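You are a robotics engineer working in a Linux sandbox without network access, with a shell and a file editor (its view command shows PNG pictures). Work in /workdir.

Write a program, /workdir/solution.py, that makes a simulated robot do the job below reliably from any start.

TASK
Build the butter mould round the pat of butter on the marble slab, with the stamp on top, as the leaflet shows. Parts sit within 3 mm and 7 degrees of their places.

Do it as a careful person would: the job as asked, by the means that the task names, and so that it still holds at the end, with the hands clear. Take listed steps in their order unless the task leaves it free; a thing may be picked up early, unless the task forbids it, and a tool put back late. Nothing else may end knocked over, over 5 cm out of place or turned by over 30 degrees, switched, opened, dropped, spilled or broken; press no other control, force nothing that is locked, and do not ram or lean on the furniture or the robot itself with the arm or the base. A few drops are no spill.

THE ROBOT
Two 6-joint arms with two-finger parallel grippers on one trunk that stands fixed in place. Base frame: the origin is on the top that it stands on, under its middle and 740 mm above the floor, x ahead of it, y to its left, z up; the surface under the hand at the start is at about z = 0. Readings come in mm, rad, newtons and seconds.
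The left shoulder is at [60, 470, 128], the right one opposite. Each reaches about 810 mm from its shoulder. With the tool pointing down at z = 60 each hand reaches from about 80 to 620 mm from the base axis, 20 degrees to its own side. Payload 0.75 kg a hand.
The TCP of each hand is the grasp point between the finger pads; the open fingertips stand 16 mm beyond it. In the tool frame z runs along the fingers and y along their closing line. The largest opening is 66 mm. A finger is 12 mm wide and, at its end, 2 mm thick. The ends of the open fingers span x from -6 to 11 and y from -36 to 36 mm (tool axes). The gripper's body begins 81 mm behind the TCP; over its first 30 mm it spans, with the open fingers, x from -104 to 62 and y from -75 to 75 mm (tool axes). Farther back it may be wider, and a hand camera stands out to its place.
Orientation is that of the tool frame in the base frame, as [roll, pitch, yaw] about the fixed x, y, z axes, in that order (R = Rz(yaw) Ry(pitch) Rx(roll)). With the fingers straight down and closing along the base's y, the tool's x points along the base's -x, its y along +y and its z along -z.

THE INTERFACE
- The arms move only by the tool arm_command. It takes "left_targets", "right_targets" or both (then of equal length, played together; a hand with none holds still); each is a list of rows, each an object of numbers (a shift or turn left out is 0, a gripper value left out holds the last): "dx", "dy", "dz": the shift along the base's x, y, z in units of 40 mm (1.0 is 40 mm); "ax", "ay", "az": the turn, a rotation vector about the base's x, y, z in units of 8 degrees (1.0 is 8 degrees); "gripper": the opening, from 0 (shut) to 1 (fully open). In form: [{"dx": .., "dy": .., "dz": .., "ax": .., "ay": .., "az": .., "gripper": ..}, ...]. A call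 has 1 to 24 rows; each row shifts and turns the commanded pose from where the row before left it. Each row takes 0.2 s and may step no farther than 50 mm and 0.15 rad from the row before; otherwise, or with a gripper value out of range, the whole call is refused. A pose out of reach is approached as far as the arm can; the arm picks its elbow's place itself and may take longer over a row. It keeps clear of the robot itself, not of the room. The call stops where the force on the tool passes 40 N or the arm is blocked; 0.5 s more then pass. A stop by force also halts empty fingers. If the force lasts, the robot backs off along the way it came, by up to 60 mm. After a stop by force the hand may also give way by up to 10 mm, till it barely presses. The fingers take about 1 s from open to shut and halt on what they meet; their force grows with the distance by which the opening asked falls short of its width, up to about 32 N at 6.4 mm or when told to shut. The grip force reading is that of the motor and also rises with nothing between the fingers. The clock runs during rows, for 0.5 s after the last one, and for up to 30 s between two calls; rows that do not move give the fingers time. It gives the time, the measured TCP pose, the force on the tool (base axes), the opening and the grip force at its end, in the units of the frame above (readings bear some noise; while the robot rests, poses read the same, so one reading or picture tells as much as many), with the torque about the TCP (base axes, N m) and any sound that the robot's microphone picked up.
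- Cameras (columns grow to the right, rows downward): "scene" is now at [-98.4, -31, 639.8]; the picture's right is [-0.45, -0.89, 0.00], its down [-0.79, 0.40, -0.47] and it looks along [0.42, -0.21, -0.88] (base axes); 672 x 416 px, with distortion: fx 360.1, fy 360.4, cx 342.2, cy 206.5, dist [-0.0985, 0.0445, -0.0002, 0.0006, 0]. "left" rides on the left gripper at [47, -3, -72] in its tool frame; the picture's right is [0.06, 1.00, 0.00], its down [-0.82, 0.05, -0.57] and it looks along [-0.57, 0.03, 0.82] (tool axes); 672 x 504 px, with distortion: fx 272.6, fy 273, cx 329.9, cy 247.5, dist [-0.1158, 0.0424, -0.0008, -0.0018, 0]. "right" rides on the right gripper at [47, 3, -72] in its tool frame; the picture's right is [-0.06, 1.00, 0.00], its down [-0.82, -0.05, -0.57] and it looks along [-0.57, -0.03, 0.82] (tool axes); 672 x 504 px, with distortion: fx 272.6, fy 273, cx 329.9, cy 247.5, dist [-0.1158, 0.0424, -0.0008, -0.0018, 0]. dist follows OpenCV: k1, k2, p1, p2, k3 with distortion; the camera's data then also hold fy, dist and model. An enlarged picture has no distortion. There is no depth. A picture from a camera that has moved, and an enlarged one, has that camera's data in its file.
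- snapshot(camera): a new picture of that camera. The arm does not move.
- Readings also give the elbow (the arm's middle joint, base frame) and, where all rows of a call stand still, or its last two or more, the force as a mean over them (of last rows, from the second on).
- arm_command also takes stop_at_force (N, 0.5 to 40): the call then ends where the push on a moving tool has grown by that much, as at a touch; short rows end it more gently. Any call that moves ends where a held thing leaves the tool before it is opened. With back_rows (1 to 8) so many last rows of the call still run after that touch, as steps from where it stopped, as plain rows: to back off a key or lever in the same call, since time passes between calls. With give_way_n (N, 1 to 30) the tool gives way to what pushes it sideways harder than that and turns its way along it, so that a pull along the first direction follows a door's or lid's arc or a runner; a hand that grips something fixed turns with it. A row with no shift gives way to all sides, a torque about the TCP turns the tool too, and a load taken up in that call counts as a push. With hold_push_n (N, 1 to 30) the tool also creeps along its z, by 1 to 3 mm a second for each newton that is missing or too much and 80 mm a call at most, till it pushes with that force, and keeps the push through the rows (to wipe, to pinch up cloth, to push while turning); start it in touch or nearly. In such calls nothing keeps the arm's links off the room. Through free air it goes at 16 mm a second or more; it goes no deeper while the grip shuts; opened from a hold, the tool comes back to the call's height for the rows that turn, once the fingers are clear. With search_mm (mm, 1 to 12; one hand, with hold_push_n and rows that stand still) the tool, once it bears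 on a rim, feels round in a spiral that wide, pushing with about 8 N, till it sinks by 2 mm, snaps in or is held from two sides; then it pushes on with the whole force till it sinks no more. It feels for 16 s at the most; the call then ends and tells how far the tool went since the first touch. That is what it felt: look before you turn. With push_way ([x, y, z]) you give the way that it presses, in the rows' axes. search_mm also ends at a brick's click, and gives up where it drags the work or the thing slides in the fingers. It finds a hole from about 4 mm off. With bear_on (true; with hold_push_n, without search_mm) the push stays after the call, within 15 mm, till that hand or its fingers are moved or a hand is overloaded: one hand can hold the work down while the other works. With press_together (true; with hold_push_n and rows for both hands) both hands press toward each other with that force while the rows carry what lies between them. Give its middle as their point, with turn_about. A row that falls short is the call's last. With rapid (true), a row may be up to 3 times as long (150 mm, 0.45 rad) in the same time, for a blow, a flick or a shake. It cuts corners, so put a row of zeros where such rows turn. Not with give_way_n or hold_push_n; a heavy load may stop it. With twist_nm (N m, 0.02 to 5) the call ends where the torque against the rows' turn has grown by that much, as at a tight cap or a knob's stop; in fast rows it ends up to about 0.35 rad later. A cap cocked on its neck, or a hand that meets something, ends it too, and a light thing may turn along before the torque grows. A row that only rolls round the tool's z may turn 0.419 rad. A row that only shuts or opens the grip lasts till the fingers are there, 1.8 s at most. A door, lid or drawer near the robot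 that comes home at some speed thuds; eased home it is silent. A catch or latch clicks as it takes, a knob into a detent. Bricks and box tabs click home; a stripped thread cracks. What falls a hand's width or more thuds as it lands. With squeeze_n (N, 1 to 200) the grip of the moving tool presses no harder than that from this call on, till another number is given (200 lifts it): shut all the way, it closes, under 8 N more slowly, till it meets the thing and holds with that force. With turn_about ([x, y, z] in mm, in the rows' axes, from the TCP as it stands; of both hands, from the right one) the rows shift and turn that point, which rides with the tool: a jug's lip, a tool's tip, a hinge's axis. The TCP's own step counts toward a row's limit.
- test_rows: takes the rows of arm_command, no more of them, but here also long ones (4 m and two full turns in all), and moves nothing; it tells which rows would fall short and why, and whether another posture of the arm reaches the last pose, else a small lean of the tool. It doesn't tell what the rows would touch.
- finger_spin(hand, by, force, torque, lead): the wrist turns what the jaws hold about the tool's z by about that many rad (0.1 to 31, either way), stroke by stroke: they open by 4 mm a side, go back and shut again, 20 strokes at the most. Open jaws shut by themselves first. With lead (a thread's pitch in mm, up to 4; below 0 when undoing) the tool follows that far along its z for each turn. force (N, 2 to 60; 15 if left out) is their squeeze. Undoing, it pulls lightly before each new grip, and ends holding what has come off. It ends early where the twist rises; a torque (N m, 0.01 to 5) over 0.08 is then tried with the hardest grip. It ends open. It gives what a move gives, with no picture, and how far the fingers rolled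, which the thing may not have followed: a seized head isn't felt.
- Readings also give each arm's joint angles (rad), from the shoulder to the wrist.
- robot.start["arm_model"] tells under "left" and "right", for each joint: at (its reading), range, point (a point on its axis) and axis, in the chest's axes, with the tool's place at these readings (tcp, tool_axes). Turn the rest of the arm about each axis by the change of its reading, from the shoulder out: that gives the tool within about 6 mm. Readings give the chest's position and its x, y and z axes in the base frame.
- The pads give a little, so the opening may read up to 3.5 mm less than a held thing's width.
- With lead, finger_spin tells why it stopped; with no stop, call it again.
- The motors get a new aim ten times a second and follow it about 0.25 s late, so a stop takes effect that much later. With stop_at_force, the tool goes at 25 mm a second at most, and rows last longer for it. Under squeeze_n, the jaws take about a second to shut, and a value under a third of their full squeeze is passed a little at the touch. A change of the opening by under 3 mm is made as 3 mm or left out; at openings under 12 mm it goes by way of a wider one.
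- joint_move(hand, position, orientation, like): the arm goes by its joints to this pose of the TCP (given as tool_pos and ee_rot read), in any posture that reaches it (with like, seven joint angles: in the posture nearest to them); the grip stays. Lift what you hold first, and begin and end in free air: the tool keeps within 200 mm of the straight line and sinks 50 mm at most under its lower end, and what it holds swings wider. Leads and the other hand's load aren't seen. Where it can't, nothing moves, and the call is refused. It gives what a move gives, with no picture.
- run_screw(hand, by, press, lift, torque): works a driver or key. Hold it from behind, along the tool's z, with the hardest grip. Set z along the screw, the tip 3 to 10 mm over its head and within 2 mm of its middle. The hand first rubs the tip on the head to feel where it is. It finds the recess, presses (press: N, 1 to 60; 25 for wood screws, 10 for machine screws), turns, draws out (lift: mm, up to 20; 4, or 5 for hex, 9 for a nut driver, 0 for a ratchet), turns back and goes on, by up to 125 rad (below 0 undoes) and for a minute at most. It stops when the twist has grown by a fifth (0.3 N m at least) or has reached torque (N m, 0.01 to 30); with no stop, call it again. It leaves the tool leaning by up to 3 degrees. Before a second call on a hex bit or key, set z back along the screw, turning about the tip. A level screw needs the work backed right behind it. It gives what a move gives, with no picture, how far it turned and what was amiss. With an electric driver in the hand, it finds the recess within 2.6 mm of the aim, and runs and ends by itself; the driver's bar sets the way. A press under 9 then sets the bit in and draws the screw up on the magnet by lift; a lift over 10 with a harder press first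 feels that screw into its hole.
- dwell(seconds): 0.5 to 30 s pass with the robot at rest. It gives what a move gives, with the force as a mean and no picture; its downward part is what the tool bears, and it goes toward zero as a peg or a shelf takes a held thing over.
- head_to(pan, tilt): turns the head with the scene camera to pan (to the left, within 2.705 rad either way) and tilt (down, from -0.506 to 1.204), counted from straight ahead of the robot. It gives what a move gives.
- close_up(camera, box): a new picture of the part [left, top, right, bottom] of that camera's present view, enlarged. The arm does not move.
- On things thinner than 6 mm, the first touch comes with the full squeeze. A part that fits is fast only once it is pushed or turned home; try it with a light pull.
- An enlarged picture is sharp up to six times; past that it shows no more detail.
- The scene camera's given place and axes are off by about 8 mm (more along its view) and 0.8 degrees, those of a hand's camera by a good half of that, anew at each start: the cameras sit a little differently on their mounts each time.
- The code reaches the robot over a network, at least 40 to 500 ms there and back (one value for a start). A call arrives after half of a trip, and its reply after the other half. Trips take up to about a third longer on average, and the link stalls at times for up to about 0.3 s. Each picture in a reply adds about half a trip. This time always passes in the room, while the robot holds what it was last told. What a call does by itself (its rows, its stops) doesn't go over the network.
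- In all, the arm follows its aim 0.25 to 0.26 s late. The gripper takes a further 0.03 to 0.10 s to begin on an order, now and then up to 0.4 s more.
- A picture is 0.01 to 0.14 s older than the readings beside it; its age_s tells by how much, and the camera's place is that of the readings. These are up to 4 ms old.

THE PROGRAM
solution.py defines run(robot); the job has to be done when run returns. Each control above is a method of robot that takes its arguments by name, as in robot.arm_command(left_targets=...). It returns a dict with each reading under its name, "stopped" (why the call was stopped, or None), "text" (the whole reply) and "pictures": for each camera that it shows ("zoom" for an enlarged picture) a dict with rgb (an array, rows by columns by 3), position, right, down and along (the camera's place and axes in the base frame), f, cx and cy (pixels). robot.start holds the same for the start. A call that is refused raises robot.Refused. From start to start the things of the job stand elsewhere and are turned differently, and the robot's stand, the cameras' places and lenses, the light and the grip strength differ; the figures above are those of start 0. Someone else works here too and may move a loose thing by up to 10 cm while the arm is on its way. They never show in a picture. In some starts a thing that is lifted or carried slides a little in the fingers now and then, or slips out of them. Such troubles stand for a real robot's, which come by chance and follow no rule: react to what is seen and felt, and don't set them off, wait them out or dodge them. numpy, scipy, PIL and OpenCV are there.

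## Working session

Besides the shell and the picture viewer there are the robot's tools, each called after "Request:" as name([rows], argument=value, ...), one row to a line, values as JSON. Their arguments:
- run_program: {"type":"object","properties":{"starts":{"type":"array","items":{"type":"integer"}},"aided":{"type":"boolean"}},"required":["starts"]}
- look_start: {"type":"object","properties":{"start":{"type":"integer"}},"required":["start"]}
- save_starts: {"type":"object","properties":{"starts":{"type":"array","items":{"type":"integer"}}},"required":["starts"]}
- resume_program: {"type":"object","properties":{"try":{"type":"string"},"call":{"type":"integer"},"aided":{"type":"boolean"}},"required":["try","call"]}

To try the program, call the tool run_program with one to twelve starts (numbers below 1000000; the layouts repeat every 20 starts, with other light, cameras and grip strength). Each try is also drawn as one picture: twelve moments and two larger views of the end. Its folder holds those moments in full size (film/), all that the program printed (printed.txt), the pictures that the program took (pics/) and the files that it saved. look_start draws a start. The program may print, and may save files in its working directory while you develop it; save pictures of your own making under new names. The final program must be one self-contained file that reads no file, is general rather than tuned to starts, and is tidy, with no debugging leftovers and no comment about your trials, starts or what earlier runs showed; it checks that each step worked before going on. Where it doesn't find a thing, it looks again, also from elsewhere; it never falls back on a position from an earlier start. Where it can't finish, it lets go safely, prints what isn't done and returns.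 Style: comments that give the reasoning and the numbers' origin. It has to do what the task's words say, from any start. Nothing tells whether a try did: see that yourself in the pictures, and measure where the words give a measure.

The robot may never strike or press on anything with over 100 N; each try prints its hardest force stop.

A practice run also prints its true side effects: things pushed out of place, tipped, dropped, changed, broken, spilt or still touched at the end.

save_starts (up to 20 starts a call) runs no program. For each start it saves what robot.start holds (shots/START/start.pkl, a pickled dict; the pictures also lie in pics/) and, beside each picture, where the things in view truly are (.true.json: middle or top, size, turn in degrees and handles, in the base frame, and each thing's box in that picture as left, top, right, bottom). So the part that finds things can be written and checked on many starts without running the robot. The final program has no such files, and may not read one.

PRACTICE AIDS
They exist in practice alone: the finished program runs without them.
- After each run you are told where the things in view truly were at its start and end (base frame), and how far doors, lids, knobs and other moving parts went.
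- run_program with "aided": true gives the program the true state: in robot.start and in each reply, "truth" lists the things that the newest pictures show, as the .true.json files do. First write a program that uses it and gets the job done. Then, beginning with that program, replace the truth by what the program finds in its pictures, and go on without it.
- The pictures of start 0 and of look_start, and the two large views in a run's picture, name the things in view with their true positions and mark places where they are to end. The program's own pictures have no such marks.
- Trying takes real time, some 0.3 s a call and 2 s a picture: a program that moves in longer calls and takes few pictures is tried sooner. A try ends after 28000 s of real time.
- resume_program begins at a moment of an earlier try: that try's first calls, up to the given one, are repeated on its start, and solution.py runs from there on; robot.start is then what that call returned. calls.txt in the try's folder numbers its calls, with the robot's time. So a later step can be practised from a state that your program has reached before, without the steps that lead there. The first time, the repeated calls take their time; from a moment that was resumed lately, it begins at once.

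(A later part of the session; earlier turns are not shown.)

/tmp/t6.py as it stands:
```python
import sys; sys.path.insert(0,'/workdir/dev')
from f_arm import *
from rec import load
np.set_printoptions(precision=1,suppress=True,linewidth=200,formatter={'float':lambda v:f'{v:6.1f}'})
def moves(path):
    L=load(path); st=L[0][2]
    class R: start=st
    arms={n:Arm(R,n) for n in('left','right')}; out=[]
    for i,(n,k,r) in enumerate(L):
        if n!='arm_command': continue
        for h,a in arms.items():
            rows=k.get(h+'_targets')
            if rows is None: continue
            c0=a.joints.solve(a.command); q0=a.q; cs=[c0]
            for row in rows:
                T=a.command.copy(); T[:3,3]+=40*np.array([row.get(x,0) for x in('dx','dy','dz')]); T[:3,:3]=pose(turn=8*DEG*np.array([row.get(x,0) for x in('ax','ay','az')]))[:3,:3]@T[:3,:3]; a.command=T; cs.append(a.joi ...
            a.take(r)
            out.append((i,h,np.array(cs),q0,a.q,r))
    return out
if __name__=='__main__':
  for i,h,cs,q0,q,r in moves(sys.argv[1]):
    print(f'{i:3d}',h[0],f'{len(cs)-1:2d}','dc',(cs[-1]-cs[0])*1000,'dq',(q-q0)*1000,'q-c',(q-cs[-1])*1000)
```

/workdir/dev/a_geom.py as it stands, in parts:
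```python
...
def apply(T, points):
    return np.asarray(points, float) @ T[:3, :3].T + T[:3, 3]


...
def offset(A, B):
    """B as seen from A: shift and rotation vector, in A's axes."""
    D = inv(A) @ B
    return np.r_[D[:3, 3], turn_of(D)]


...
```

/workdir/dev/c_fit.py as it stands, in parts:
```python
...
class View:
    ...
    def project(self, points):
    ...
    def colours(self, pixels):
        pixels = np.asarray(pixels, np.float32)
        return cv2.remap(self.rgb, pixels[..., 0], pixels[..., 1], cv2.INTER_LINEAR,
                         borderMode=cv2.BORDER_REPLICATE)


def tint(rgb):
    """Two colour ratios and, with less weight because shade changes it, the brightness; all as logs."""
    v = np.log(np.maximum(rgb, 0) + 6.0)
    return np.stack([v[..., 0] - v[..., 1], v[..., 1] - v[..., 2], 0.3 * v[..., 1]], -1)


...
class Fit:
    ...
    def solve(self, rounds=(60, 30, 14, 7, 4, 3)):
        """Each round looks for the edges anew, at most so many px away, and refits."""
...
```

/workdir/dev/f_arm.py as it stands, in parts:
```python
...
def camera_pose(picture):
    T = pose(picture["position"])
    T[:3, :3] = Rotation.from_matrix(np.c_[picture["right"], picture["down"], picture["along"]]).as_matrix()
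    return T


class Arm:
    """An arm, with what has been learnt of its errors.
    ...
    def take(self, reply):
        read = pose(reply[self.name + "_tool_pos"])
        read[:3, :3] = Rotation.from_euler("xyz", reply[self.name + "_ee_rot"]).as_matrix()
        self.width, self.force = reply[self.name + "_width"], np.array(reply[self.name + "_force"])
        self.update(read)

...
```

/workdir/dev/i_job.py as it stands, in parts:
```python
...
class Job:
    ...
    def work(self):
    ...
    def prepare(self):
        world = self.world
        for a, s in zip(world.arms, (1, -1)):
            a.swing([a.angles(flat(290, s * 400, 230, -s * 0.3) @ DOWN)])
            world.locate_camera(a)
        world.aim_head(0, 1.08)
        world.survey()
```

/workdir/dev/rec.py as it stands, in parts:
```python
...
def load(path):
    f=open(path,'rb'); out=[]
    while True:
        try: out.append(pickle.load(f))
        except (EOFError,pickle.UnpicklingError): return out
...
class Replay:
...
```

```bash
cd /workdir; python3 /tmp/t6.py runs/013_start3/rec.pkl | sed -n 1,100p
```

```text
  1 l  9 dc [  95.9 -427.7  381.9   -1.7   25.0  396.5] dq [ 107.4 -417.7  367.6   -9.5   25.4  413.5] q-c [  11.5   10.0  -14.2   -7.8    0.4   17.0]
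  3 r 14 dc [-648.4 -871.8 1013.8   -0.8 -172.5 -942.9] dq [-665.9 -862.7  988.1   14.9 -149.5 -956.6] q-c [ -17.5    9.0  -25.7   15.7   23.0  -13.7]
 14 l 17 dc [-429.0  664.4 -273.2    3.0 -372.5 1120.7] dq [-426.8  655.6 -260.2   -8.5 -353.4 1120.0] q-c [  13.7    1.2   -1.2  -19.3   19.5   16.2]
 15 l  2 dc [   0.0    0.0    0.0    0.0    0.0    0.0] dq [  -0.6   -0.2   -0.1    0.9   -1.5   -0.9] q-c [  13.1    1.0   -1.3  -18.4   18.0   15.3]
 18 l  8 dc [  11.8   35.8   60.9   40.5  -99.8  -15.6] dq [   7.8   31.2   53.0   32.7  -99.2   -3.3] q-c [   9.0   -3.6   -9.3  -26.2   18.6   27.6]
 21 l  8 dc [   0.1   55.7   41.4    5.0  -92.0   -4.3] dq [  -0.1   51.8   44.5    6.1  -96.5   -3.7] q-c [   8.9   -7.5   -6.2  -25.0   14.2   28.1]
 24 l  2 dc [   0.0    0.0    0.0    0.0    0.0    0.0] dq [  -0.3    5.0    2.0    6.0    3.3   -8.6] q-c [   8.6   -2.5   -4.2  -19.0   17.5   19.6]
 27 l  9 dc [   1.4  -76.2  -63.6    2.5  129.5   -5.5] dq [   1.1  -49.8  -53.1   -1.3  123.1   -2.8] q-c [   8.3   24.0    6.3  -22.9   11.1   22.3]
 30 l 12 dc [-541.6  269.1 -497.0   -1.7  283.2 -900.7] dq [-542.5  242.4 -486.7    8.2  263.2 -908.8] q-c [   7.5   -2.7   16.6  -12.9   -8.9   14.1]
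 33 l  8 dc [   8.2   17.3   76.3    3.3  -94.8    0.5] dq [   1.9   17.3   57.9    2.8  -82.7   -6.6] q-c [   1.2   -2.7   -1.8  -13.4    3.2    7.1]
 34 l  4 dc [   1.3   -0.0    9.3    0.3   -4.5   12.5] dq [   0.8   -0.7   15.4    3.8  -10.6    7.4] q-c [   0.7   -3.3    4.3   -9.9   -2.9    1.9]
 37 l  5 dc [   1.1   13.7    5.1   -7.9  -16.0   -0.7] dq [   2.0    3.5   15.2   -2.0  -20.4    3.7] q-c [   1.6  -13.6   14.5   -4.0   -7.3    6.3]
 38 l  3 dc [   0.0    8.7  -20.0   -1.1   12.9   -9.0] dq [   0.9   15.8  -14.7   -3.0   13.9   -0.1] q-c [   2.5   -6.5   19.8   -5.8   -6.4   15.2]
 39 l  3 dc [  -5.1  -32.7   12.1    1.0  -12.4   -3.1] dq [  -0.9   -4.9    2.5   -2.6  -11.3   -5.5] q-c [   6.7   21.4   10.2   -9.3   -5.3   12.9]
 42 l  3 dc [  -1.2    1.1   -1.3    9.4    9.7   -1.7] dq [  -0.0   -1.5   -1.3    5.6   13.9   -1.1] q-c [   7.8   18.8   10.3  -13.1   -1.2   13.5]
 43 l  3 dc [  -0.7    1.8    0.0   -0.7   -9.0   -0.2] dq [  -0.3    0.1   -2.2    0.7   -3.1   -3.5] q-c [   8.3   17.1    8.0  -11.7    4.8   10.2]
 44 l  3 dc [  -0.5   -0.0    2.0   -0.0   -4.3    8.5] dq [   0.1   -2.2    3.1    0.3  -10.2    2.8] q-c [   8.9   15.0    9.1  -11.4   -1.1    4.5]
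 47 l  3 dc [   0.1    2.7   -0.1    0.8    2.1   -0.4] dq [   0.9   -0.5   -0.8   -1.8   -3.6    6.3] q-c [   9.7   11.8    8.4  -14.1   -6.9   11.2]
 48 l  3 dc [  -0.7   31.2    0.4    0.4    8.2   -9.7] dq [  -1.1   11.8    0.6    0.9    4.9   -1.4] q-c [   9.3   -7.6    8.6  -13.7  -10.1   19.5]
 49 l  4 dc [  -0.2  -32.7   -0.0    0.0    2.0   -4.1] dq [  -0.8   -0.1   -0.5    2.5    7.5  -13.2] q-c [   8.7   25.0    8.1  -11.1   -4.6   10.4]
 52 l  5 dc [  -6.1   50.2  -55.7   11.3   52.3   -6.7] dq [  -2.9   14.3  -37.5    4.7   42.7   -2.4] q-c [  12.0  -10.8   26.2  -17.8  -14.3   14.7]
 55 l  3 dc [  -2.6   12.5   -9.6    5.6    9.0   -2.2] dq [  -5.9   14.8  -15.2   13.9   14.0   -5.2] q-c [   8.7   -8.5   20.6   -9.5   -9.2   11.7]
 56 l  2 dc [   0.0    0.0    0.0    0.0    0.0    0.0] dq [  -0.1    0.3   -0.6   -0.0    0.3   -0.0] q-c [   8.6   -8.1   20.0   -9.5   -9.0   11.7]
 59 l 10 dc [  -1.4  -67.5  -90.3    5.2  127.8    9.8] dq [  -0.8  -34.0 -100.5    0.6  131.8    9.3] q-c [   9.2   25.4    9.8  -14.1   -4.9   11.2]
 62 l 17 dc [ 966.5 -958.2  792.9  -42.5   89.9 -211.7] dq [ 954.1 -973.7  769.5  -34.2   96.1 -217.9] q-c [  -3.2    9.9  -13.7   -5.8    1.3    5.0]
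 63 r 19 dc [ 610.3  778.9 -571.5   -2.9 -187.5 -1210.4] dq [ 614.2  773.2 -560.8    1.5 -172.9 -1208.1] q-c [ -13.6    3.4  -15.1   20.2   37.6  -11.5]
 64 r  2 dc [   0.0    0.0    0.0    0.0    0.0    0.0] dq [   0.4    3.5   -2.7   -1.0    2.7   -2.4] q-c [ -13.2    6.9  -17.7   19.2   40.3  -13.9]
 67 r  7 dc [ -20.7   23.5   55.1   15.8  -94.6   21.1] dq [ -11.5   17.8   50.2   12.2  -90.6   17.1] q-c [  -4.1    1.2  -22.6   15.5   44.4  -17.8]
 70 r  8 dc [  -5.0   34.4   59.0    1.1  -97.6   -1.2] dq [  -4.6   36.2   51.3    3.9  -94.1    3.6] q-c [  -3.7    2.9  -30.3   18.3   47.9  -13.0]
 71 r  3 dc [  -0.8   -1.5    7.4   -7.8   -3.6   -9.2] dq [  -0.0    1.9    8.9   -7.1   -2.7   -7.8] q-c [  -3.0    6.3  -28.8   19.1   48.8  -11.7]
 72 r  3 dc [  -0.5   -2.5   -1.1    6.6   -0.9    6.3] dq [  -2.4   -1.5   10.4    4.8   -8.4   -1.4] q-c [  -4.9    7.3  -17.3   17.3   41.4  -19.4]
 75 r  4 dc [   8.1    0.3  -17.3   -5.1   12.7    3.2] dq [   0.1    0.2   -7.0   -1.2    9.2    6.7] q-c [ -13.0    7.1   -7.1   21.2   37.9  -15.9]
 76 r  4 dc [   2.3    0.0   -4.0   -0.6   -9.5   -1.2] dq [   4.5    0.5  -12.7   -4.3   -1.4    4.2] q-c [ -10.7    7.6  -15.7   17.5   46.0  -10.4]
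 77 r  3 dc [  -7.8   -0.0   16.4    4.9   -1.3   -8.5] dq [  -1.9   -1.5    5.3    2.4   -3.5   -6.8] q-c [  -4.7    6.1  -26.8   14.9   43.9   -8.7]
 80 r  3 dc [   0.0   -0.9    3.7    0.8    1.6    1.1] dq [  -1.2    1.4    7.0    1.7   -1.5   -0.0] q-c [  -6.0    8.5  -23.5   15.8   40.8   -9.8]
 81 r  3 dc [   7.3    0.0  -12.0    0.0    9.7    0.0] dq [   2.6    0.9   -2.1    1.4    5.1   -4.8] q-c [ -10.7    9.4  -13.7   17.2   36.2  -14.7]
 82 r  3 dc [  -7.2  -20.3   -0.8   -1.2   -1.6    8.6] dq [  -1.5    0.3   -6.5   -0.0    6.2    1.6] q-c [  -5.1   29.9  -19.3   18.4   43.9  -21.6]
 85 r  2 dc [   0.0    0.0    0.0    0.0    0.0    0.0] dq [  -0.9   -3.3    1.2    1.1   -3.6    0.8] q-c [  -6.0   26.6  -18.1   19.5   40.3  -20.9]
 88 r  9 dc [   0.9  -42.6  -76.8    4.0  114.5    0.4] dq [  -1.0  -32.6  -78.4   -0.8  114.0    9.5] q-c [  -7.8   36.6  -19.8   14.8   39.8  -11.7]
 91 r 12 dc [ 437.5  134.1 -298.1    3.2  188.6  866.0] dq [ 429.0   94.8 -288.8   11.7  166.4  863.7] q-c [ -16.4   -2.7  -10.4   23.3   17.6  -14.1]
 94 r  6 dc [ -39.5  -39.5   83.5   60.7  -91.7  -47.7] dq [ -26.3  -12.8   83.7   50.2  -87.7  -38.5] q-c [  -3.1   24.0  -10.3   12.9   21.6   -5.0]
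 95 r  5 dc [  -6.1   -1.7  -28.5    8.8   31.2   -3.9] dq [  -7.2   -4.4   -9.4    9.4   18.2   -7.0] q-c [  -4.2   21.3    8.8   13.4    8.5   -8.2]
 98 r  9 dc [  -3.6   56.6   93.3    2.4 -120.7  -10.2] dq [  -4.0   30.0   74.6    6.4 -104.6  -10.1] q-c [  -4.7   -5.3   -9.9   17.4   24.7   -8.0]
 99 r  4 dc [   0.4    1.4    7.3   -6.2   -7.9    0.4] dq [  -3.1    5.4    2.7   -1.5   -6.3   -3.4] q-c [  -8.2   -1.2  -14.5   22.1   26.3  -11.8]
100 r  3 dc [   9.0   -2.9    4.2   -1.4   -1.6    7.4] dq [   3.1    0.9    9.3   -0.5   -6.7    5.5] q-c [ -14.1    2.6   -9.4   23.0   21.2  -13.8]
103 r  4 dc [   1.4  -27.3   -2.5    0.4   10.6   -8.4] dq [   1.7   -5.2    2.3    0.7    6.6   -0.9] q-c [ -13.8   24.6   -4.6   23.3   17.2   -6.2]
104 r  3 dc [   0.0   -1.2  -16.1   -0.7  -10.4   -2.6] dq [   0.5   -4.7   -9.5   -1.0   -5.9   -8.4] q-c [ -13.3   21.1    1.9   22.9   21.6  -12.0]
105 r  4 dc [   0.0    2.9   14.5    0.0    9.9    8.5] dq [   2.8   -0.2   11.6   -0.0    1.0    5.6] q-c [ -10.5   18.0   -1.0   22.9   12.8  -14.9]
108 r  3 dc [  -9.3   -1.6   -3.9   -1.6   -8.7    0.9] dq [  -2.7   -2.1   -1.1   -3.2   -0.6    4.2] q-c [  -3.8   17.6    1.8   21.3   21.0  -11.6]
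109 r  2 dc [  -0.2   29.5  -12.8    1.2   -0.5   -7.0] dq [  -1.6    6.6  -12.9   -0.1   -1.0   -3.5] q-c [  -5.2   -5.3    1.7   20.1   20.5   -8.1]
110 r  4 dc [   7.7   -2.3   18.2   -0.0   -0.0    0.1] dq [   0.4    2.4   13.9    0.8   -3.7   -4.5] q-c [ -12.6   -0.6   -2.7   20.9   16.8  -12.7]
113 r  4 dc [   0.3    0.4    6.5    0.6  -10.1    1.0] dq [   0.6   -0.6    3.4    0.8   -4.8    0.9] q-c [ -12.2   -1.6   -5.8   21.1   22.0  -12.8]
114 r  5 dc [ -16.8  -29.9   15.3    0.6   -9.5  -10.8] dq [  -9.5   -5.9   12.3    4.2   -9.7   -6.6] q-c [  -5.0   22.3   -8.7   24.8   21.9   -8.6]
117 r  7 dc [  37.3   40.0  -13.2  -55.7   -8.8   45.1] dq [  27.8    9.8   -1.3  -50.3  -11.9   37.1] q-c [ -14.4   -7.8    3.2   30.2   18.7  -16.6]
120 r  5 dc [  -1.0  -37.9  -26.2    9.7   38.9    0.4] dq [   2.2  -11.2  -20.8   -1.1   30.5    4.2] q-c [ -11.3   18.9    8.6   19.4   10.4  -12.8]
123 r  5 dc [ -27.4   -6.8   27.2   51.4  -26.7  -36.6] dq [ -23.0   -3.0   14.5   48.3  -19.3  -33.1] q-c [  -6.9   22.7   -4.1   16.4   17.7   -9.3]
124 r  3 dc [   8.4   -2.8    3.4   -0.3   -0.0    0.3] dq [  -0.4   -3.8    3.6    3.7   -2.2   -5.6] q-c [ -15.7   21.7   -3.9   20.3   15.5  -15.1]
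127 r  2 dc [   1.7   -1.6    0.9   -5.0    0.7    7.8] dq [   3.2   -3.1    2.7   -0.6    0.9    3.5] q-c [ -14.2   20.1   -2.1   24.8   15.8  -19.4]
128 r  2 dc [  -0.3    1.0  -10.5   -1.4   -0.0    1.2] dq [   3.2    0.8   -8.6   -3.9    4.7    6.9] q-c [ -10.6   19.9   -0.1   22.3   20.6  -13.8]
129 r  4 dc [  -9.1    0.0   14.5    0.6   -4.0   -7.1] dq [  -7.4   -0.1    7.4    1.7   -3.6  -10.3] q-c [  -8.9   19.8   -7.2   23.4   21.0  -17.0]
132 r  3 dc [   9.6    1.3   -1.0   -0.9   -0.1    8.8] dq [   4.2   -1.6    0.3   -0.4    0.4    8.4] q-c [ -14.3   16.9   -6.0   23.9   21.5  -17.4]
135 r  5 dc [  -1.1   32.4    9.1    0.8  -15.7   -3.0] dq [   1.0   10.4    2.7   -1.0  -10.5    2.1] q-c [ -12.3   -5.2  -12.4   22.2   26.7  -12.2]
136 r  5 dc [ -16.5  -29.1   15.1    0.7   -9.4  -14.7] dq [  -4.2   -4.7   10.1    5.2  -10.3   -8.7] q-c [  -0.0   19.2  -17.4   26.6   25.7   -6.2]
139 r  6 dc [  33.0   36.0   -0.7  -44.0  -11.9   37.5] dq [  18.4    6.0   14.5  -42.8  -17.0   25.8] q-c [ -14.7  -10.7   -2.2   27.9   20.6  -17.9]
142 r  4 dc [  11.5   14.2  -15.3  -17.5    1.6   16.0] dq [  11.2   12.2   -6.0  -21.9   -1.0   19.7] q-c [ -14.9  -12.7    7.1   23.4   18.0  -14.2]
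145 r  2 dc [   0.0    0.0    0.0    0.0    0.0    0.0] dq [   1.0    2.3   -4.0   -1.6   -0.1    1.5] q-c [ -13.9  -10.4    3.1   21.8   17.9  -12.7]
148 r 10 dc [   0.1  -60.8  -97.4   -0.1  134.2    6.1] dq [   3.5  -24.6 -105.8   -0.2  137.9   12.3] q-c [ -10.5   25.9   -5.3   21.7   21.6   -6.5]
151 r 24 dc [-474.8  102.9 -199.1  -13.4  155.4 2216.0] dq [-452.1   71.1 -186.3  -53.4  139.7 2229.9] q-c [  12.2   -5.9    7.5  -18.3    6.0    7.3]
152 r  2 dc [  -2.2    0.4   -0.9   -0.1    0.7   10.6] dq [  -2.9    1.0   -1.3    0.2   -5.0   10.2] q-c [  11.6   -5.3    7.1  -18.0    0.3    6.9]
153 r  2 dc [   0.0    0.0    0.0    0.0    0.0    0.0] dq [  -0.7    0.4   -2.4    0.3    9.3    1.3] q-c [  11.0   -4.9    4.7  -17.7    9.6    8.2]
156 r  9 dc [ -19.0   17.7  113.9   43.9 -111.1  -13.2] dq [ -19.0   10.2  115.9   37.9 -117.3   -4.9] q-c [  10.9  -12.5    6.7  -23.6    3.3   16.5]
159 r  8 dc [   8.9   30.1   59.6   -0.0  -85.1   -5.2] dq [   4.5   27.2   61.6    0.4  -88.7   -4.1] q-c [   6.5  -15.3    8.6  -23.1   -0.3   17.6]
162 r  2 dc [   0.0    0.0    0.0    0.0    0.0    0.0] dq [  -0.0    3.8    0.2    3.6    3.2    1.1] q-c [   6.5  -11.5    8.8  -19.6    2.9   18.6]
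165 r  9 dc [   0.4  -49.8  -93.0    3.2  125.0    1.5] dq [  -0.9  -18.3  -90.8    2.7  122.9   -4.6] q-c [   5.2   20.1   11.1  -20.1    0.8   12.5]
168 r 24 dc [ 359.7   38.1 -194.0  -28.8  141.3 -2328.5] dq [ 342.5   32.3 -234.3   14.6  173.6 -2339.0] q-c [ -12.0   14.2  -29.2   23.3   33.1    2.0]
169 r  2 dc [   1.7   -0.2    3.8   -0.1   -3.6  -11.2] dq [   2.2    1.5   -1.6   -0.8    0.4  -13.9] q-c [ -11.6   15.9  -34.6   22.6   37.1   -0.7]
172 r  7 dc [  28.0  -78.5  210.9  -55.7 -199.2   33.4] dq [  27.5  -61.3  222.1  -51.2 -204.2   22.6] q-c [ -12.1   33.1  -23.4   27.1   32.2  -11.5]
173 r  5 dc [   0.6  -13.6  -18.7   -4.6   11.5    6.7] dq [   1.0  -18.7   -2.7   -9.6   -0.7    4.6] q-c [ -11.6   28.0   -7.5   22.1   19.9  -13.7]
176 r  9 dc [   3.4   49.2  103.1    7.3 -122.4    8.5] dq [   4.8   17.7   98.1    4.2 -116.7    8.2] q-c [ -10.3   -3.5  -12.5   19.1   25.6  -14.0]
177 r  3 dc [  -7.7    6.2  -11.9    0.3    1.8    0.8] dq [  -2.4    6.4   -2.8    5.1    2.1    0.3] q-c [  -5.0   -3.2   -3.5   23.9   25.9  -14.6]
180 r  5 dc [   1.2    3.8   18.8    0.7  -14.4   -5.7] dq [   0.8    4.3    5.7   -2.2  -14.4   -2.6] q-c [  -5.5   -2.8  -16.6   21.0   25.9  -11.5]
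181 r  5 dc [   9.6  -42.9   35.7   -0.4  -18.9    7.9] dq [   0.9  -15.9   37.2    3.5  -24.1    0.2] q-c [ -14.2   24.3  -15.1   24.9   20.7  -19.2]
184 r  6 dc [ -20.1   69.4  -68.9   28.2   57.2  -23.4] dq [ -11.0   40.2  -55.6   24.9   52.2  -15.3] q-c [  -5.1   -5.0   -1.8   21.6   15.7  -11.1]
187 r  4 dc [  -0.5   28.8  -33.9    0.3   26.0   -0.8] dq [  -1.1   32.8  -39.8    1.7   35.7   -4.0] q-c [  -5.8   -0.9   -7.7   23.0   25.5  -14.2]
190 r  2 dc [   0.0    0.0    0.0    0.0    0.0    0.0] dq [   0.2   -1.0    2.5   -1.0   -4.2    4.3] q-c [  -5.6   -1.9   -5.2   22.0   21.2   -9.9]
193 r 10 dc [  -0.3  -48.9 -112.0    1.5  137.0    0.8] dq [  -2.1  -21.2 -110.1    1.4  134.4    0.0] q-c [  -7.4   25.8   -3.3   21.9   18.6  -10.7]
196 r 17 dc [-886.6 -986.7  930.9   -5.2   78.7  490.0] dq [-885.9 -1010.6  913.3  -11.3   79.0  491.0] q-c [  -6.7    1.9  -21.0   15.9   19.0   -9.7]
197 l 12 dc [-863.1  364.8   13.4    0.5 -325.2 -1332.7] dq [-864.4  349.0   23.2   19.8 -318.8 -1343.5] q-c [  -4.5   -5.8   -3.9   13.5    7.7   -5.8]
198 l  2 dc [   0.0    0.0    0.0    0.0    0.0    0.0] dq [  -2.2    0.9   -0.3    1.8   -0.8   -4.8] q-c [  -6.7   -4.9   -4.2   15.3    6.9  -10.6]
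201 l  8 dc [   9.8   35.0   71.0  -14.4 -130.9    8.4] dq [   7.3   32.7   66.4   -9.4 -124.5    4.5] q-c [  -9.2   -7.2   -8.9   20.2   13.3  -14.4]
204 l  8 dc [   2.2   54.2   61.0   -9.3 -113.6    6.3] dq [   4.2   53.9   61.6   -9.9 -114.3   10.3] q-c [  -7.2   -7.5   -8.3   19.7   12.6  -10.4]
207 l  2 dc [   0.0    0.0    0.0    0.0    0.0    0.0] dq [  -1.2    2.2    1.1   -0.8   -1.0   -5.8] q-c [  -8.4   -5.2   -7.1   18.9   11.5  -16.3]
210 l  9 dc [   1.1  -92.6  -79.3   -2.1  138.0   -2.7] dq [   0.9  -78.4  -63.2   -1.8  129.2    0.4] q-c [  -8.6    9.0    9.0   19.1    2.8  -13.2]
213 l 10 dc [ -59.7  369.7 -652.3    9.0  330.7   45.6] dq [ -51.4  357.6 -662.6    5.3  338.2   52.7] q-c [  -0.2   -3.1   -1.3   15.4   10.3   -6.1]
216 l  7 dc [ -54.0  -54.2  111.9   88.5 -132.3  -83.7] dq [ -51.1  -25.1  101.9   80.1 -133.0  -75.3] q-c [   2.7   26.0  -11.3    7.0    9.5    2.3]
217 l  4 dc [  -2.7   -1.1    9.5    7.6    0.7   -2.0] dq [  -6.3   -6.6   14.3   13.2   -4.7   -6.0] q-c [  -0.9   20.4   -6.6   12.6    4.1   -1.7]
220 l  5 dc [  11.4   37.5    5.5  -13.8   -8.7   13.0] dq [   4.8    9.3   12.6   -6.2  -10.1    6.6] q-c [  -7.5   -7.8    0.5   20.2    2.7   -8.1]
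221 l  4 dc [ -13.5   -1.3    8.8    0.3   -6.8  -15.2] dq [  -5.7    6.6    1.1    0.0   -1.4  -10.5] q-c [   0.3    0.1   -7.2   19.9    8.1   -3.3]
224 l  5 dc [  17.6    5.0   11.3   -8.8  -17.2   42.4] dq [   8.1    3.4   10.5  -10.7  -18.5   37.0] q-c [  -9.2   -1.5   -8.1   18.0    6.7   -8.7]
227 l  6 dc [  12.7   14.3   17.7  -12.3  -29.6   15.1] dq [   9.9   10.9   20.7   -9.6  -31.9    7.3] q-c [ -12.0   -4.9   -5.1   20.8    4.4  -16.5]
```

```bash
cd /workdir; cat > /tmp/t7.py <<'E'
import sys; sys.path.insert(0,'/workdir/dev')
from f_arm import *
from rec import load
np.set_printoptions(precision=1,suppress=True,linewidth=220,formatter={'float':lambda v:f'{v:6.1f}'})
L=load(sys.argv[1]); st=L[0][2]
class R: start=st
arms={n:Arm(R,n) for n in('left','right')}
print(L[1][2].keys()); print(L[2][2].keys()); print(L[2][2]['text']); print(L[1][2]['text'])
for i,(n,k,r) in enumerate(L[:int(sys.argv[2])]):
    if n=='arm_command':
        h='left' if 'left_targets' in k else 'right'; a=arms[h]; a.take(r); last=a.read.copy(); lq=a.q.copy()
        j=np.array(r[h+'_joint angles']); j=np.delete(j,2)
        a.j=j
        print(i,h[0],'joint reading - ik',(np.abs(j)-np.abs(a.q))%1e9*0+(j-a.q*[1,1,1,1,1,1])*1000)
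    if n=='snapshot' and k['camera']!='scene':
        a=arms[k['camera']]; T=camera_pose(r['pictures'][k['camera']])@inv(a.given_mount)
        print(i,'      snapshot - reply',offset(a.read,T)*[1,1,1,1000,1000,1000],(a.joints.solve(T)-a.q)*1000)
E
python3 /tmp/t7.py runs/013_start3/rec.pkl 120
```

```text
dict_keys(['stopped', 'text', 't', 'left_tool_pos', 'left_ee_rot', 'left_force', 'left_wrist_torque', 'left_width', 'left_grip_force', 'left_joint angles', 'left_elbow', 'right_tool_pos', 'right_ee_rot', 'right_force', 'right_wrist_torque', 'right_width', 'right_grip_force', 'right_joint angles', 'right_elbow', "left joints allow a turn about the tool's z of", 'chest position', 'chest axes', 'head pan, tilt', 'truth', 'pictures'])
dict_keys(['stopped', 'text', 'taken', 'truth', 'pictures'])
taken
t: 2.6
left_tool_pos: [291.3, 401.5, 233.8]
left_ee_rot: [-3.134, 0.009, 2.836]
left_force: [3.9, -1.4, 1.8]
left_wrist_torque: [0.06, -0.08, 0.01]
left_width: 66.1
left_grip_force: 0.0
left_joint angles: [0.283, -0.394, 0.0, 1.946, 0.007, 1.583, -0.024]
left_elbow: [2.1, 487.0, 427.9]
right_tool_pos: [342.8, -81.4, 216.5]
right_ee_rot: [-3.128, -0.011, -3.138]
right_force: [-1.8, -2.0, -1.2]
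right_wrist_torque: [0.1, -0.01, 0.01]
right_width: 66.1
right_grip_force: 0.0
right_joint angles: [0.941, 0.466, 0.0, 0.948, 0.0, 1.747, 0.937]
right_elbow: [170.8, -318.1, 368.8]
left joints allow a turn about the tool's z of: [2.967, -2.967]
chest position: [0.1, -0.1, 127.9]
chest axes: [[1.0, 0.0, 0.0], [0.0, 1.0, 0.0], [0.0, 0.0, 1.0]]
head pan, tilt: [-0.298, 1.131]
1 l joint reading - ik [ 564.2 -194.7  195.0   14.8    1.9  -48.3]
2       snapshot - reply [  -0.1    0.2    0.2    0.5    0.8   -1.6] [   1.0    1.0   -0.1   -0.5   -0.1   -0.5]
3 r joint reading - ik [   0.1 -195.5  196.7    0.3   -1.1   -0.7]
4       snapshot - reply [  -0.2    0.7   -0.2    0.4    0.2   -1.7] [   3.3    0.6   -1.1   -0.4    0.6    1.6]
14 l joint reading - ik [1415.0 -196.3  195.2   32.3   -0.8 -2289.3]
15 l joint reading - ik [1417.6 -194.1  195.3   31.4    0.7 -2288.4]
16       snapshot - reply [  -0.4    1.0    0.1    1.6   -3.2   -1.7] [   1.8    3.6   -5.0   -3.7    1.5    1.3]
18 l joint reading - ik [1402.9 -196.3  194.3  -34.3    1.9 -2280.1]
19       snapshot - reply [  -0.7    0.6   -0.0    1.9   -2.0   -2.1] [   0.3    3.1   -4.7   -2.9    2.6   -0.5]
21 l joint reading - ik [1402.9 -195.2  195.8  -47.4    0.4 -2274.4]
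22       snapshot - reply [  -0.5    0.5    0.2    1.5   -2.0    0.3] [   0.6    2.3   -3.0   -2.8    1.3    2.3]
24 l joint reading - ik [1401.2 -195.2  194.8  -59.4    1.1 -2256.8]
25       snapshot - reply [  -0.3    0.8    0.3    2.1   -2.2   -0.8] [   1.7    3.4   -4.4   -3.4    1.9    2.6]
27 l joint reading - ik [1400.1 -194.4  193.9  -58.1    2.0 -2250.9]
28       snapshot - reply [  -0.5    0.8   -0.1    0.9   -1.3   -0.1] [   0.4    2.9   -4.6   -1.7    1.9    1.1]
30 l joint reading - ik [2485.5 -195.8  195.6  -73.3    0.8 -432.2]
31       snapshot - reply [  -0.3    0.4    0.1    0.8   -1.5   -1.3] [   1.2    0.7   -0.7   -1.1   -1.3    0.0]
33 l joint reading - ik [2481.6 -195.1  195.8  -79.2    1.5 -418.6]
34 l joint reading - ik [2478.8 -194.5  194.4  -87.0    1.1 -435.0]
35       snapshot - reply [  -0.4    0.6    0.4    1.0   -0.9   -0.9] [   1.5    1.5   -1.5   -1.1   -0.8    0.9]
37 l joint reading - ik [2474.8 -196.9  196.1  -81.0    0.5 -443.7]
38 l joint reading - ik [2474.0 -194.8  194.8  -76.0    0.6 -440.6]
39 l joint reading - ik [2474.9 -195.9  194.3  -70.4    1.9 -431.1]
40       snapshot - reply [  -0.4    0.4    0.1    2.2   -1.2   -1.0] [   1.5    1.2   -1.8   -2.4   -0.2    1.1]
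42 l joint reading - ik [2474.9 -195.4  195.6  -83.1    0.1 -429.0]
43 l joint reading - ik [2475.2 -195.5  195.8  -83.8   -0.9 -423.6]
44 l joint reading - ik [2475.1 -193.4  192.8  -84.0    2.4 -426.3]
45       snapshot - reply [  -0.9    0.7   -0.2    2.2   -1.4   -1.9] [   1.9    2.8   -5.5   -2.5    1.6    0.7]
47 l joint reading - ik [2474.2 -194.9  193.6  -82.2    3.0 -437.6]
48 l joint reading - ik [2477.3 -194.7  193.0  -83.1    3.0 -436.2]
49 l joint reading - ik [2478.1 -194.6  193.5  -87.6    2.5 -411.0]
50       snapshot - reply [  -0.6    0.5    0.2    1.3   -0.2   -1.1] [   1.3    2.5   -3.7   -1.3    1.1    0.6]
52 l joint reading - ik [2484.9 -194.9  195.0  -97.3    1.8 -404.6]
53       snapshot - reply [  -0.5    0.5   -0.1   -0.0   -1.5   -0.6] [   0.8    1.1   -2.1   -0.2   -0.5    0.3]
55 l joint reading - ik [2495.8 -195.7  194.3 -125.2    1.8 -396.5]
56 l joint reading - ik [2495.9 -196.1  194.8 -125.2    1.5 -396.4]
57       snapshot - reply [  -0.5    0.7    0.0    0.6   -1.6   -0.2] [   1.6    1.3   -2.3   -0.8   -0.5    1.6]
59 l joint reading - ik [2498.7 -195.1  194.4 -125.8    0.7 -414.8]
60       snapshot - reply [  -0.4    0.6   -0.1    0.5   -1.9   -0.7] [   1.2    0.8   -1.7   -0.7   -0.9    0.7]
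62 l joint reading - ik [ 589.6 -195.4  194.9  -56.6    0.6   21.1]
63 r joint reading - ik [  -0.2 -193.7  195.5   -1.3    0.8   -0.7]
64 r joint reading - ik [  -0.6 -196.2  194.2   -0.3    2.1   -1.3]
65       snapshot - reply [  -1.1    0.1   -0.3   -2.3   -0.9   -0.7] [   1.6    2.2   -4.4    1.7    4.1    0.8]
67 r joint reading - ik [   1.0 -196.0  196.0   -2.5   -0.3    0.6]
68       snapshot - reply [  -1.0    0.4   -0.0   -1.2   -0.1   -0.6] [   2.1    0.5   -1.0    0.5    1.5    1.3]
70 r joint reading - ik [  -0.4 -195.2  195.6   -1.4   -0.2   -0.0]
71 r joint reading - ik [  -0.4 -196.1  197.8   -1.3   -1.5   -0.2]
72 r joint reading - ik [   1.1 -194.5  194.4   -2.1   -0.1    1.2]
73       snapshot - reply [  -0.9    0.2   -0.0   -1.7   -0.2   -0.2] [   1.5    1.4   -2.4    0.9    2.5    1.1]
75 r joint reading - ik [   1.0 -195.7  195.4   -0.9   -0.4   -0.5]
76 r joint reading - ik [  -0.6 -196.2  196.0   -0.6   -2.0   -1.8]
77 r joint reading - ik [  -0.7 -193.7  194.7   -0.9    1.4   -1.0]
78       snapshot - reply [  -0.6    0.1    0.0   -2.3   -1.8   -0.2] [   0.3    1.4   -2.2    2.6    2.3   -0.7]
80 r joint reading - ik [   0.5 -195.1  194.7   -0.6    0.9   -1.0]
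81 r joint reading - ik [  -0.0 -196.0  196.8    0.0   -1.2   -0.2]
82 r joint reading - ik [  -0.5 -196.3  197.3    0.1   -1.3   -1.8]
83       snapshot - reply [  -0.7    0.4   -0.3   -0.1   -1.7   -1.3] [   1.0   -1.0    0.4    1.8   -0.0   -0.9]
85 r joint reading - ik [   0.4 -195.9  196.1   -1.1    0.3   -0.6]
86       snapshot - reply [  -1.0    0.4   -0.5   -0.8   -0.8   -1.3] [   1.8   -0.2   -1.5    1.1    2.2    0.2]
88 r joint reading - ik [   0.3 -195.4  196.6   -0.3   -0.7   -2.1]
89       snapshot - reply [  -1.1    0.3   -0.3   -1.2   -1.4   -1.5] [   1.6    0.6   -2.0    1.8    2.0   -0.2]
91 r joint reading - ik [  -1.6 -195.2  195.4   -0.0    1.0   -1.8]
92       snapshot - reply [  -0.8    0.5   -0.1   -1.9   -0.7   -1.3] [   0.6    2.6   -4.6    2.0    2.0   -0.7]
94 r joint reading - ik [   0.7 -195.4  195.7   -1.2    1.7   -1.2]
95 r joint reading - ik [  -1.1 -196.0  194.1   -0.6    2.5   -1.2]
96       snapshot - reply [  -0.7    0.7   -0.5   -1.9   -0.4   -0.5] [   1.0    1.6   -4.4    1.9    3.1    0.6]
98 r joint reading - ik [  -0.1 -194.1  194.5   -2.0    2.1   -1.1]
99 r joint reading - ik [  -1.1 -194.5  195.8   -0.5    1.4   -1.7]
100 r joint reading - ik [  -0.2 -195.4  196.5    0.0   -0.9   -0.2]
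101       snapshot - reply [  -0.9    0.4   -0.1   -0.4   -1.8    0.4] [   1.0    1.4   -2.8    1.0   -0.2    1.3]
103 r joint reading - ik [   1.1 -195.2  194.2   -1.6   -0.5    0.7]
104 r joint reading - ik [   0.6 -194.5  195.8   -0.6    0.4    0.0]
105 r joint reading - ik [  -0.2 -196.3  196.2   -0.6    1.4    0.4]
106       snapshot - reply [  -0.8    0.6   -0.2   -0.8   -0.5   -0.8] [   1.2    1.6   -3.5    0.9    1.7    0.4]
108 r joint reading - ik [  -1.5 -195.2  193.3    0.5    2.0   -0.8]
109 r joint reading - ik [   0.1 -194.8  196.2    0.6    0.9    0.7]
110 r joint reading - ik [  -0.3 -196.2  196.4   -0.2    1.7   -1.8]
111       snapshot - reply [  -0.4    0.7    0.0   -1.6   -0.2   -0.8] [   1.0    0.8   -1.5    1.5    1.0   -0.1]
113 r joint reading - ik [  -0.9 -195.6  194.9   -1.0    0.5   -2.7]
114 r joint reading - ik [   0.6 -194.7  194.6   -0.3    0.2   -1.1]
115       snapshot - reply [  -1.0    0.5   -0.3   -1.0   -1.2   -0.8] [   1.1    1.9   -4.3    1.3    1.6    0.1]
117 r joint reading - ik [   0.8 -195.5  195.9    0.0    0.1   -0.2]
118       snapshot - reply [  -0.9    0.6   -0.1   -1.2   -1.0   -0.7] [   1.2    1.9   -3.8    1.5    1.3    0.2]
```

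```bash
cd /workdir; mkdir -p /tmp/d013 && cat > /tmp/t8.py <<'E'
import sys; sys.path.insert(0,'/workdir/dev')
from i_job import *
from rec import Replay, End
import pickle, copy
DEBUG.out='/tmp/d013'; DEBUG.save=False
looks=[]
def look(w,arm,fit,views,near,absent):
    pickle.dump((fit,near),open(f'/tmp/d013/look_{DEBUG.robot.n:03d}.pkl','wb'))
DEBUG.look=look
robot=DEBUG.robot=Replay('/workdir/runs/013_start3/rec.pkl'); j=Job(robot)
try: j.prepare(); j.work()
except (Setback,End) as e: print(e,robot.n)
E
time python3 /tmp/t8.py; ls /tmp/d013 | wc -l; du -sh /tmp/d013; sed -n 1,60p runs/013_start3/log.txt | cut -c1-200
```

```text
not seen where expected: short end 238
63
460M	/tmp/d013
[9] fit slab(269, 269)
[10] fit long block(43, 47) long side(66, 70) long side(67, 71)
[11] fit small block(90, 101) short end(50, 50) short end(53, 53)
[12] fit pat of butter(80, 80) dish(0, 0)
[13] fit stamp(99, 99)
[13] fit slab(363, 363) long block(58, 62) small block(100, 118) long side(66, 70) long side(73, 77) short end(50, 50) short end(53, 53) pat of butter(80, 80) dish(0, 0) stamp(99, 99)
[13] notches [ 3.36 80.85]
[13] notches [  5.97 132.68]
[13] PLAN pat of butter left 0.3 True [219.16   9.91  24.  ]
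[13] route 0 0 0.12 12.0 [40, 40]
[17]   look left surprise [-7.28  0.14  0.3  -0.6  -1.7   0.16] slab:68/71,0/0 block:15/20,0/0 end:7/7,0/0 butter:70/70,70/72 
[18]     move [-1.2  -0.09 -1.9  -0.13 -0.45  0.17]
[20]   look left surprise [ 0.    0.02 -0.1  -0.03  0.03 -0.11] slab:66/73,0/0 block:4/5,0/0 butter:76/82,68/68 
[20] steer [-1.9   0.54 -2.01 -0.05 -0.53  0.01] True
[21]     move [-0.13  0.15 -0.97 -0.3  -0.13  0.08]
[23]   look left surprise [ 0.13  0.15  0.04  0.05 -0.02 -0.07] slab:53/69,0/0 butter:97/97,39/39 
[23] steer [-0.45  0.79 -0.76 -0.16 -0.26  0.14] True
[24] gripped 43.2 3.3
[26]   look left surprise [ 0.56 -0.01 -0.41 -0.01  0.02  0.08] slab:39/46,0/0 butter:77/83,27/44 
[29]   look left surprise [ 0.46  0.64 -0.41 -0.07  0.02  0.19] slab:49/54,0/0 block:7/9,0/0 butter:72/85,31/55 
[29] in hand [1.4  0.05 0.58 0.51 2.84 0.2 ]
[29] route 0 0 0.12 0.3 [24, 40]
[32]   look left surprise [-1.31 -1.55  0.65  0.48 -0.02 -0.03] slab:79/80,201/202 block:0/0,10/17 side:0/0,2/2 butter:67/84,17/21 stamp:17/19,0/0 
[33]     move [-2.08  0.33  2.68 -0.06  0.28  0.33]
[34]     move [ 0.51 -0.3  -1.35 -0.19 -0.   -0.12]
[36]   look left surprise [ 0.18 -0.36 -0.04 -0.13 -0.03  0.02] slab:77/78,162/183 block:0/0,11/19 butter:71/85,14/19 stamp:18/18,0/0 
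[36] steer [ 0.28 -0.55 -1.77 -0.17  0.19 -0.11] True
[37]     move [ 1.35 -0.32  2.   -0.13  0.26 -0.24]
[38]     move [ 1.31 -0.1  -1.53  0.23 -0.54 -0.13]
[39]     move [-1.11  0.37  0.03  0.17  0.25  0.17]
[41]   look left surprise [ 0.16  0.19 -0.05 -0.04 -0.04  0.  ] slab:79/79,155/158 block:0/0,11/19 butter:80/84,14/18 stamp:18/18,0/0 
[41] steer [-1.42 -0.13  0.01  0.3   0.42  0.14] False
[42]     move [ 1.79 -0.4   1.34  0.02 -0.34  0.04]
[43]     move [ 0.43 -0.73  1.85 -0.09 -0.06  0.2 ]
[44]     move [-1.05 -1.19  1.98 -0.22  0.46  0.04]
[46]   look left surprise [ 0.06 -0.44  0.22 -0.    0.03  0.01] slab:75/75,157/160 block:0/0,11/19 butter:75/83,14/17 stamp:17/17,0/0 
[46] steer [-1.92 -1.3   1.91 -0.03  0.47  0.1 ] False
[47]     move [-2.02 -0.99  2.19 -0.11  0.67 -0.29]
[48]     move [ 0.33 -0.07 -3.66  0.08 -0.3  -0.28]
[49]     move [ 1.85  0.1  -3.4  -0.01 -0.72  0.38]
[51]   look left surprise [-0.41  0.3  -0.27  0.02  0.05 -0.02] slab:77/77,152/157 block:0/0,11/19 butter:78/86,17/20 stamp:17/17,0/0 
[51] steer [ 0.46 -0.53 -2.98  0.33  1.67  0.23] False
[52]     move [0.05 0.06 1.08 0.24 0.51 0.1 ]
[54]   look left surprise [-0.23 -0.07  0.28 -0.01 -0.   -0.01] slab:75/75,153/157 block:0/0,12/19 butter:80/87,17/22 stamp:18/18,0/0 
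[54] steer [-0.94 -0.41  0.56  0.23  0.9   0.16] False
[58]   look left surprise [ 0.52 -0.21 -0.07 -0.08 -0.01  0.02] slab:98/98,195/202 block:11/11,0/0 butter:95/98,27/28 stamp:27/27,0/0 
[61]   look left surprise [-0.15 -0.14 -0.23 -0.08 -0.04 -0.04] slab:114/114,226/259 block:12/12,0/0 side:0/0,1/1 butter:73/73,61/61 stamp:26/26,0/0 
[61] PUT pat of butter [-0.18 -0.68  0.35  0.37  0.03  0.38]
[61] PLAN long side right 1.3 True [188.68   6.81  13.95]
[61] route 0 0 0.12 7.0 [20, 40]
[62] route 0 0 0.12 12.0 [40, 40]
[66]   look right surprise [ 2.62  1.86  3.48  1.14  1.16 -1.68] slab:30/30,25/25 block:29/45,57/58 side:37/37,31/31 side:48/49,67/67 butter:19/20,0/0 stamp:41/42,0/0 
[67]     move [-1.82  2.22 -0.81 -0.31  0.03 -0.33]
[69]   look right surprise [-0.02 -0.29 -0.14  0.11  0.09  0.06] slab:28/28,25/25 block:34/51,54/55 side:35/35,25/25 side:52/53,59/59 butter:17/17,0/0 stamp:31/31,0/0 
[69] steer [-2.81  2.3  -0.95 -0.29  0.12 -0.31] True
[70]     move [-1.38 -1.06 -1.41  0.07 -0.19  0.27]
[71]     move [ 0.65  0.64  1.96 -0.25  0.32 -0.31]
[72]     move [ 1.34  1.9   4.17 -0.36  0.09 -0.15]
[74]   look right surprise [ 0.28 -0.05 -0.3  -0.02  0.01  0.11] slab:28/29,25/25 block:33/52,48/48 side:25/25,18/18 side:59/60,38/38 butter:19/19,0/0 stamp:14/14,0/0 
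[74] steer [ 0.77  1.96  3.87 -0.48 -0.   -0.08] False
real	1m0.045s
user	0m53.105s
sys	0m3.470s
```

```bash
cd /workdir; cat > /tmp/t9.py <<'E'
import sys; sys.path.insert(0,'/workdir/dev')
from i_job import *
import pickle,glob,collections
stats=collections.defaultdict(list)
names='TABLE MARBLE GROOVE WOOD STAMP BUTTER BLOCK ROBOT DISH PAPER'.split()
for f in sorted(glob.glob('/tmp/d013/look_*.pkl')):
    fit,near=pickle.load(open(f,'rb'))
    for v,b,m in fit.seen:
        px=v.project(apply(b.place,m['local']))
        c=tint(v.colours((px+3*m['normal'])[None])[0])-tint(v.colours((px-3*m['normal'])[None])[0])
        back=np.linalg.norm((m['change']+TINTS[b.shape.colour])[:,None]-TINTS,axis=2).argmin(1)
        ok=m['found']&(np.abs(m['left'])<np.maximum(1.2,0.5/m['scale']))
        for k,cc,o,fo in zip(back,c,ok,m['found']): stats[b.shape.colour,k,'head' if 'head' in v.camera.name else 'hand'].append(np.r_[cc,o,fo])
for (a,b,c),v in sorted(stats.items()):
    v=np.array(v)
    if len(v)>30:
        bad=v[v[:,3]==0]
        print(f'{names[a]:7s}{names[b]:7s}{c} n={len(v):5d} ok={v[:,3].mean():.2f} found={v[:,4].mean():.2f} exp',TINTS[b]-TINTS[a],'ok',np.median(v[v[:,3]>0,:3],0),'bad',np.percentile(bad[:,:3],[25,75],axis=0).T.round(2).tolist() if len(bad) else '')
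E
python3 /tmp/t9.py
```

```text
MARBLE TABLE  hand n= 2386 ok=0.98 found=0.99 exp [-0.18 -0.12 -0.1 ] ok [-0.16 -0.11 -0.14] bad [[-0.13, -0.05], [-0.08, -0.03], [-0.12, 0.07]]
MARBLE TABLE  head n= 3473 ok=1.00 found=1.00 exp [-0.18 -0.12 -0.1 ] ok [-0.16 -0.11 -0.17] bad [[-0.04, 0.01], [-0.07, 0.01], [-0.46, -0.0]]
MARBLE GROOVE hand n=  785 ok=0.86 found=0.86 exp [ 0.01  0.01 -0.32] ok [ 0.02  0.04 -0.33] bad [[0.01, 0.2], [0.03, 0.29], [-0.11, -0.04]]
MARBLE GROOVE head n= 1434 ok=0.85 found=0.85 exp [ 0.01  0.01 -0.32] ok [ 0.03  0.03 -0.29] bad [[-0.01, 0.17], [-0.05, 0.23], [-0.1, -0.04]]
MARBLE WOOD   hand n=   88 ok=0.94 found=0.95 exp [ 0.21  0.33 -0.15] ok [ 0.19  0.28 -0.14] bad [[0.01, 0.02], [0.01, 0.11], [-0.02, -0.0]]
MARBLE WOOD   head n=  802 ok=1.00 found=1.00 exp [ 0.21  0.33 -0.15] ok [ 0.17  0.25 -0.05] bad [[0.14, 0.15], [0.19, 0.23], [0.02, 0.03]]
WOOD   TABLE  hand n= 2060 ok=0.98 found=0.99 exp [-0.39 -0.44  0.05] ok [-0.35 -0.39 -0.01] bad [[-0.33, -0.18], [-0.38, -0.2], [-0.1, 0.09]]
WOOD   TABLE  head n=  976 ok=0.99 found=0.99 exp [-0.39 -0.44  0.05] ok [-0.38 -0.43 -0.04] bad [[-0.04, -0.0], [-0.03, 0.0], [0.0, 0.01]]
WOOD   MARBLE hand n= 1129 ok=0.95 found=0.99 exp [-0.21 -0.33  0.15] ok [-0.19 -0.28  0.01] bad [[-0.19, -0.15], [-0.3, -0.22], [-0.05, 0.13]]
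WOOD   MARBLE head n= 1526 ok=0.91 found=0.98 exp [-0.21 -0.33  0.15] ok [-0.21 -0.32  0.06] bad [[-0.2, -0.11], [-0.3, -0.19], [-0.03, 0.1]]
WOOD   GROOVE hand n=   70 ok=0.87 found=0.89 exp [-0.2  -0.31 -0.17] ok [-0.18 -0.28 -0.35] bad [[-0.05, 0.06], [-0.09, 0.15], [-0.54, -0.48]]
WOOD   GROOVE head n=  207 ok=0.96 found=0.98 exp [-0.2  -0.31 -0.17] ok [-0.16 -0.23 -0.32] bad [[-0.13, -0.01], [-0.13, -0.02], [-0.21, -0.1]]
WOOD   BUTTER hand n=  578 ok=0.24 found=0.27 exp [-0.12  0.17  0.11] ok [-0.14  0.16 -0.03] bad [[-0.13, -0.06], [0.09, 0.25], [-0.26, -0.12]]
WOOD   BUTTER head n=  510 ok=0.91 found=0.94 exp [-0.12  0.17  0.11] ok [-0.12  0.16 -0.01] bad [[-0.15, -0.05], [0.0, 0.18], [-0.08, 0.0]]
WOOD   BLOCK  hand n=  555 ok=0.98 found=0.99 exp [-0.31 -0.36 -0.21] ok [-0.26 -0.33 -0.25] bad [[-0.29, -0.12], [-0.33, -0.1], [0.02, 0.06]]
WOOD   BLOCK  head n=  528 ok=0.99 found=0.99 exp [-0.31 -0.36 -0.21] ok [-0.31 -0.37 -0.25] bad [[-0.34, -0.26], [-0.36, -0.28], [-0.12, -0.03]]
WOOD   PAPER  hand n=   48 ok=1.00 found=1.00 exp [-0.19 -0.27  0.08] ok [-0.17 -0.25  0.05] bad 
WOOD   PAPER  head n=   37 ok=0.95 found=1.00 exp [-0.19 -0.27  0.08] ok [-0.18 -0.25  0.02] bad [[-0.17, -0.16], [-0.23, -0.22], [-0.06, -0.02]]
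STAMP  TABLE  hand n=  324 ok=0.99 found=0.99 exp [-0.48 -0.44  0.14] ok [-0.35 -0.29  0.23] bad [[-0.01, 0.01], [0.02, 0.06], [-0.14, 0.02]]
BUTTER TABLE  hand n=  207 ok=0.86 found=1.00 exp [-0.27 -0.61 -0.06] ok [-0.23 -0.56 -0.02] bad [[-0.19, -0.16], [-0.38, -0.25], [-0.01, 0.04]]
BUTTER MARBLE hand n= 1320 ok=0.90 found=0.96 exp [-0.09 -0.49  0.04] ok [-0.08 -0.46 -0.  ] bad [[-0.05, -0.02], [-0.27, -0.12], [-0.1, 0.08]]
BUTTER MARBLE head n=  523 ok=0.92 found=0.94 exp [-0.09 -0.49  0.04] ok [-0.08 -0.47 -0.05] bad [[-0.04, -0.01], [-0.19, -0.0], [-0.02, 0.03]]
BUTTER GROOVE hand n=  207 ok=0.79 found=0.88 exp [-0.08 -0.48 -0.28] ok [-0.05 -0.4  -0.3 ] bad [[-0.03, -0.0], [-0.27, -0.04], [-0.04, -0.01]]
BUTTER GROOVE head n=   99 ok=1.00 found=1.00 exp [-0.08 -0.48 -0.28] ok [-0.05 -0.46 -0.24] bad 
BUTTER WOOD   hand n=  355 ok=0.76 found=0.79 exp [ 0.12 -0.17 -0.11] ok [ 0.09 -0.15 -0.28] bad [[0.02, 0.18], [-0.04, 0.14], [-0.53, -0.05]]
BUTTER WOOD   head n=  195 ok=0.93 found=1.00 exp [ 0.12 -0.17 -0.11] ok [ 0.09 -0.2  -0.2 ] bad [[0.05, 0.09], [-0.25, -0.16], [-0.21, -0.07]]
BUTTER DISH   hand n=  328 ok=0.98 found=1.00 exp [-0.08 -0.46 -0.03] ok [-0.07 -0.43 -0.01] bad [[-0.02, 0.0], [-0.12, -0.08], [-0.03, 0.1]]
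BUTTER DISH   head n=  263 ok=0.86 found=0.99 exp [-0.08 -0.46 -0.03] ok [-0.06 -0.37 -0.03] bad [[-0.06, -0.03], [-0.33, -0.11], [-0.03, 0.02]]
BLOCK  TABLE  hand n= 1470 ok=0.70 found=0.73 exp [-0.08 -0.07  0.26] ok [-0.05 -0.06  0.11] bad [[-0.07, -0.01], [-0.06, -0.03], [0.02, 0.08]]
BLOCK  TABLE  head n= 2251 ok=0.85 found=0.85 exp [-0.08 -0.07  0.26] ok [-0.02 -0.03  0.15] bad [[-0.05, -0.01], [-0.03, -0.01], [0.04, 0.08]]
BLOCK  WOOD   hand n=   32 ok=0.41 found=0.47 exp [0.31 0.36 0.21] ok [0.18 0.22 0.1 ] bad [[0.02, 0.09], [-0.01, 0.09], [0.04, 0.1]]
```

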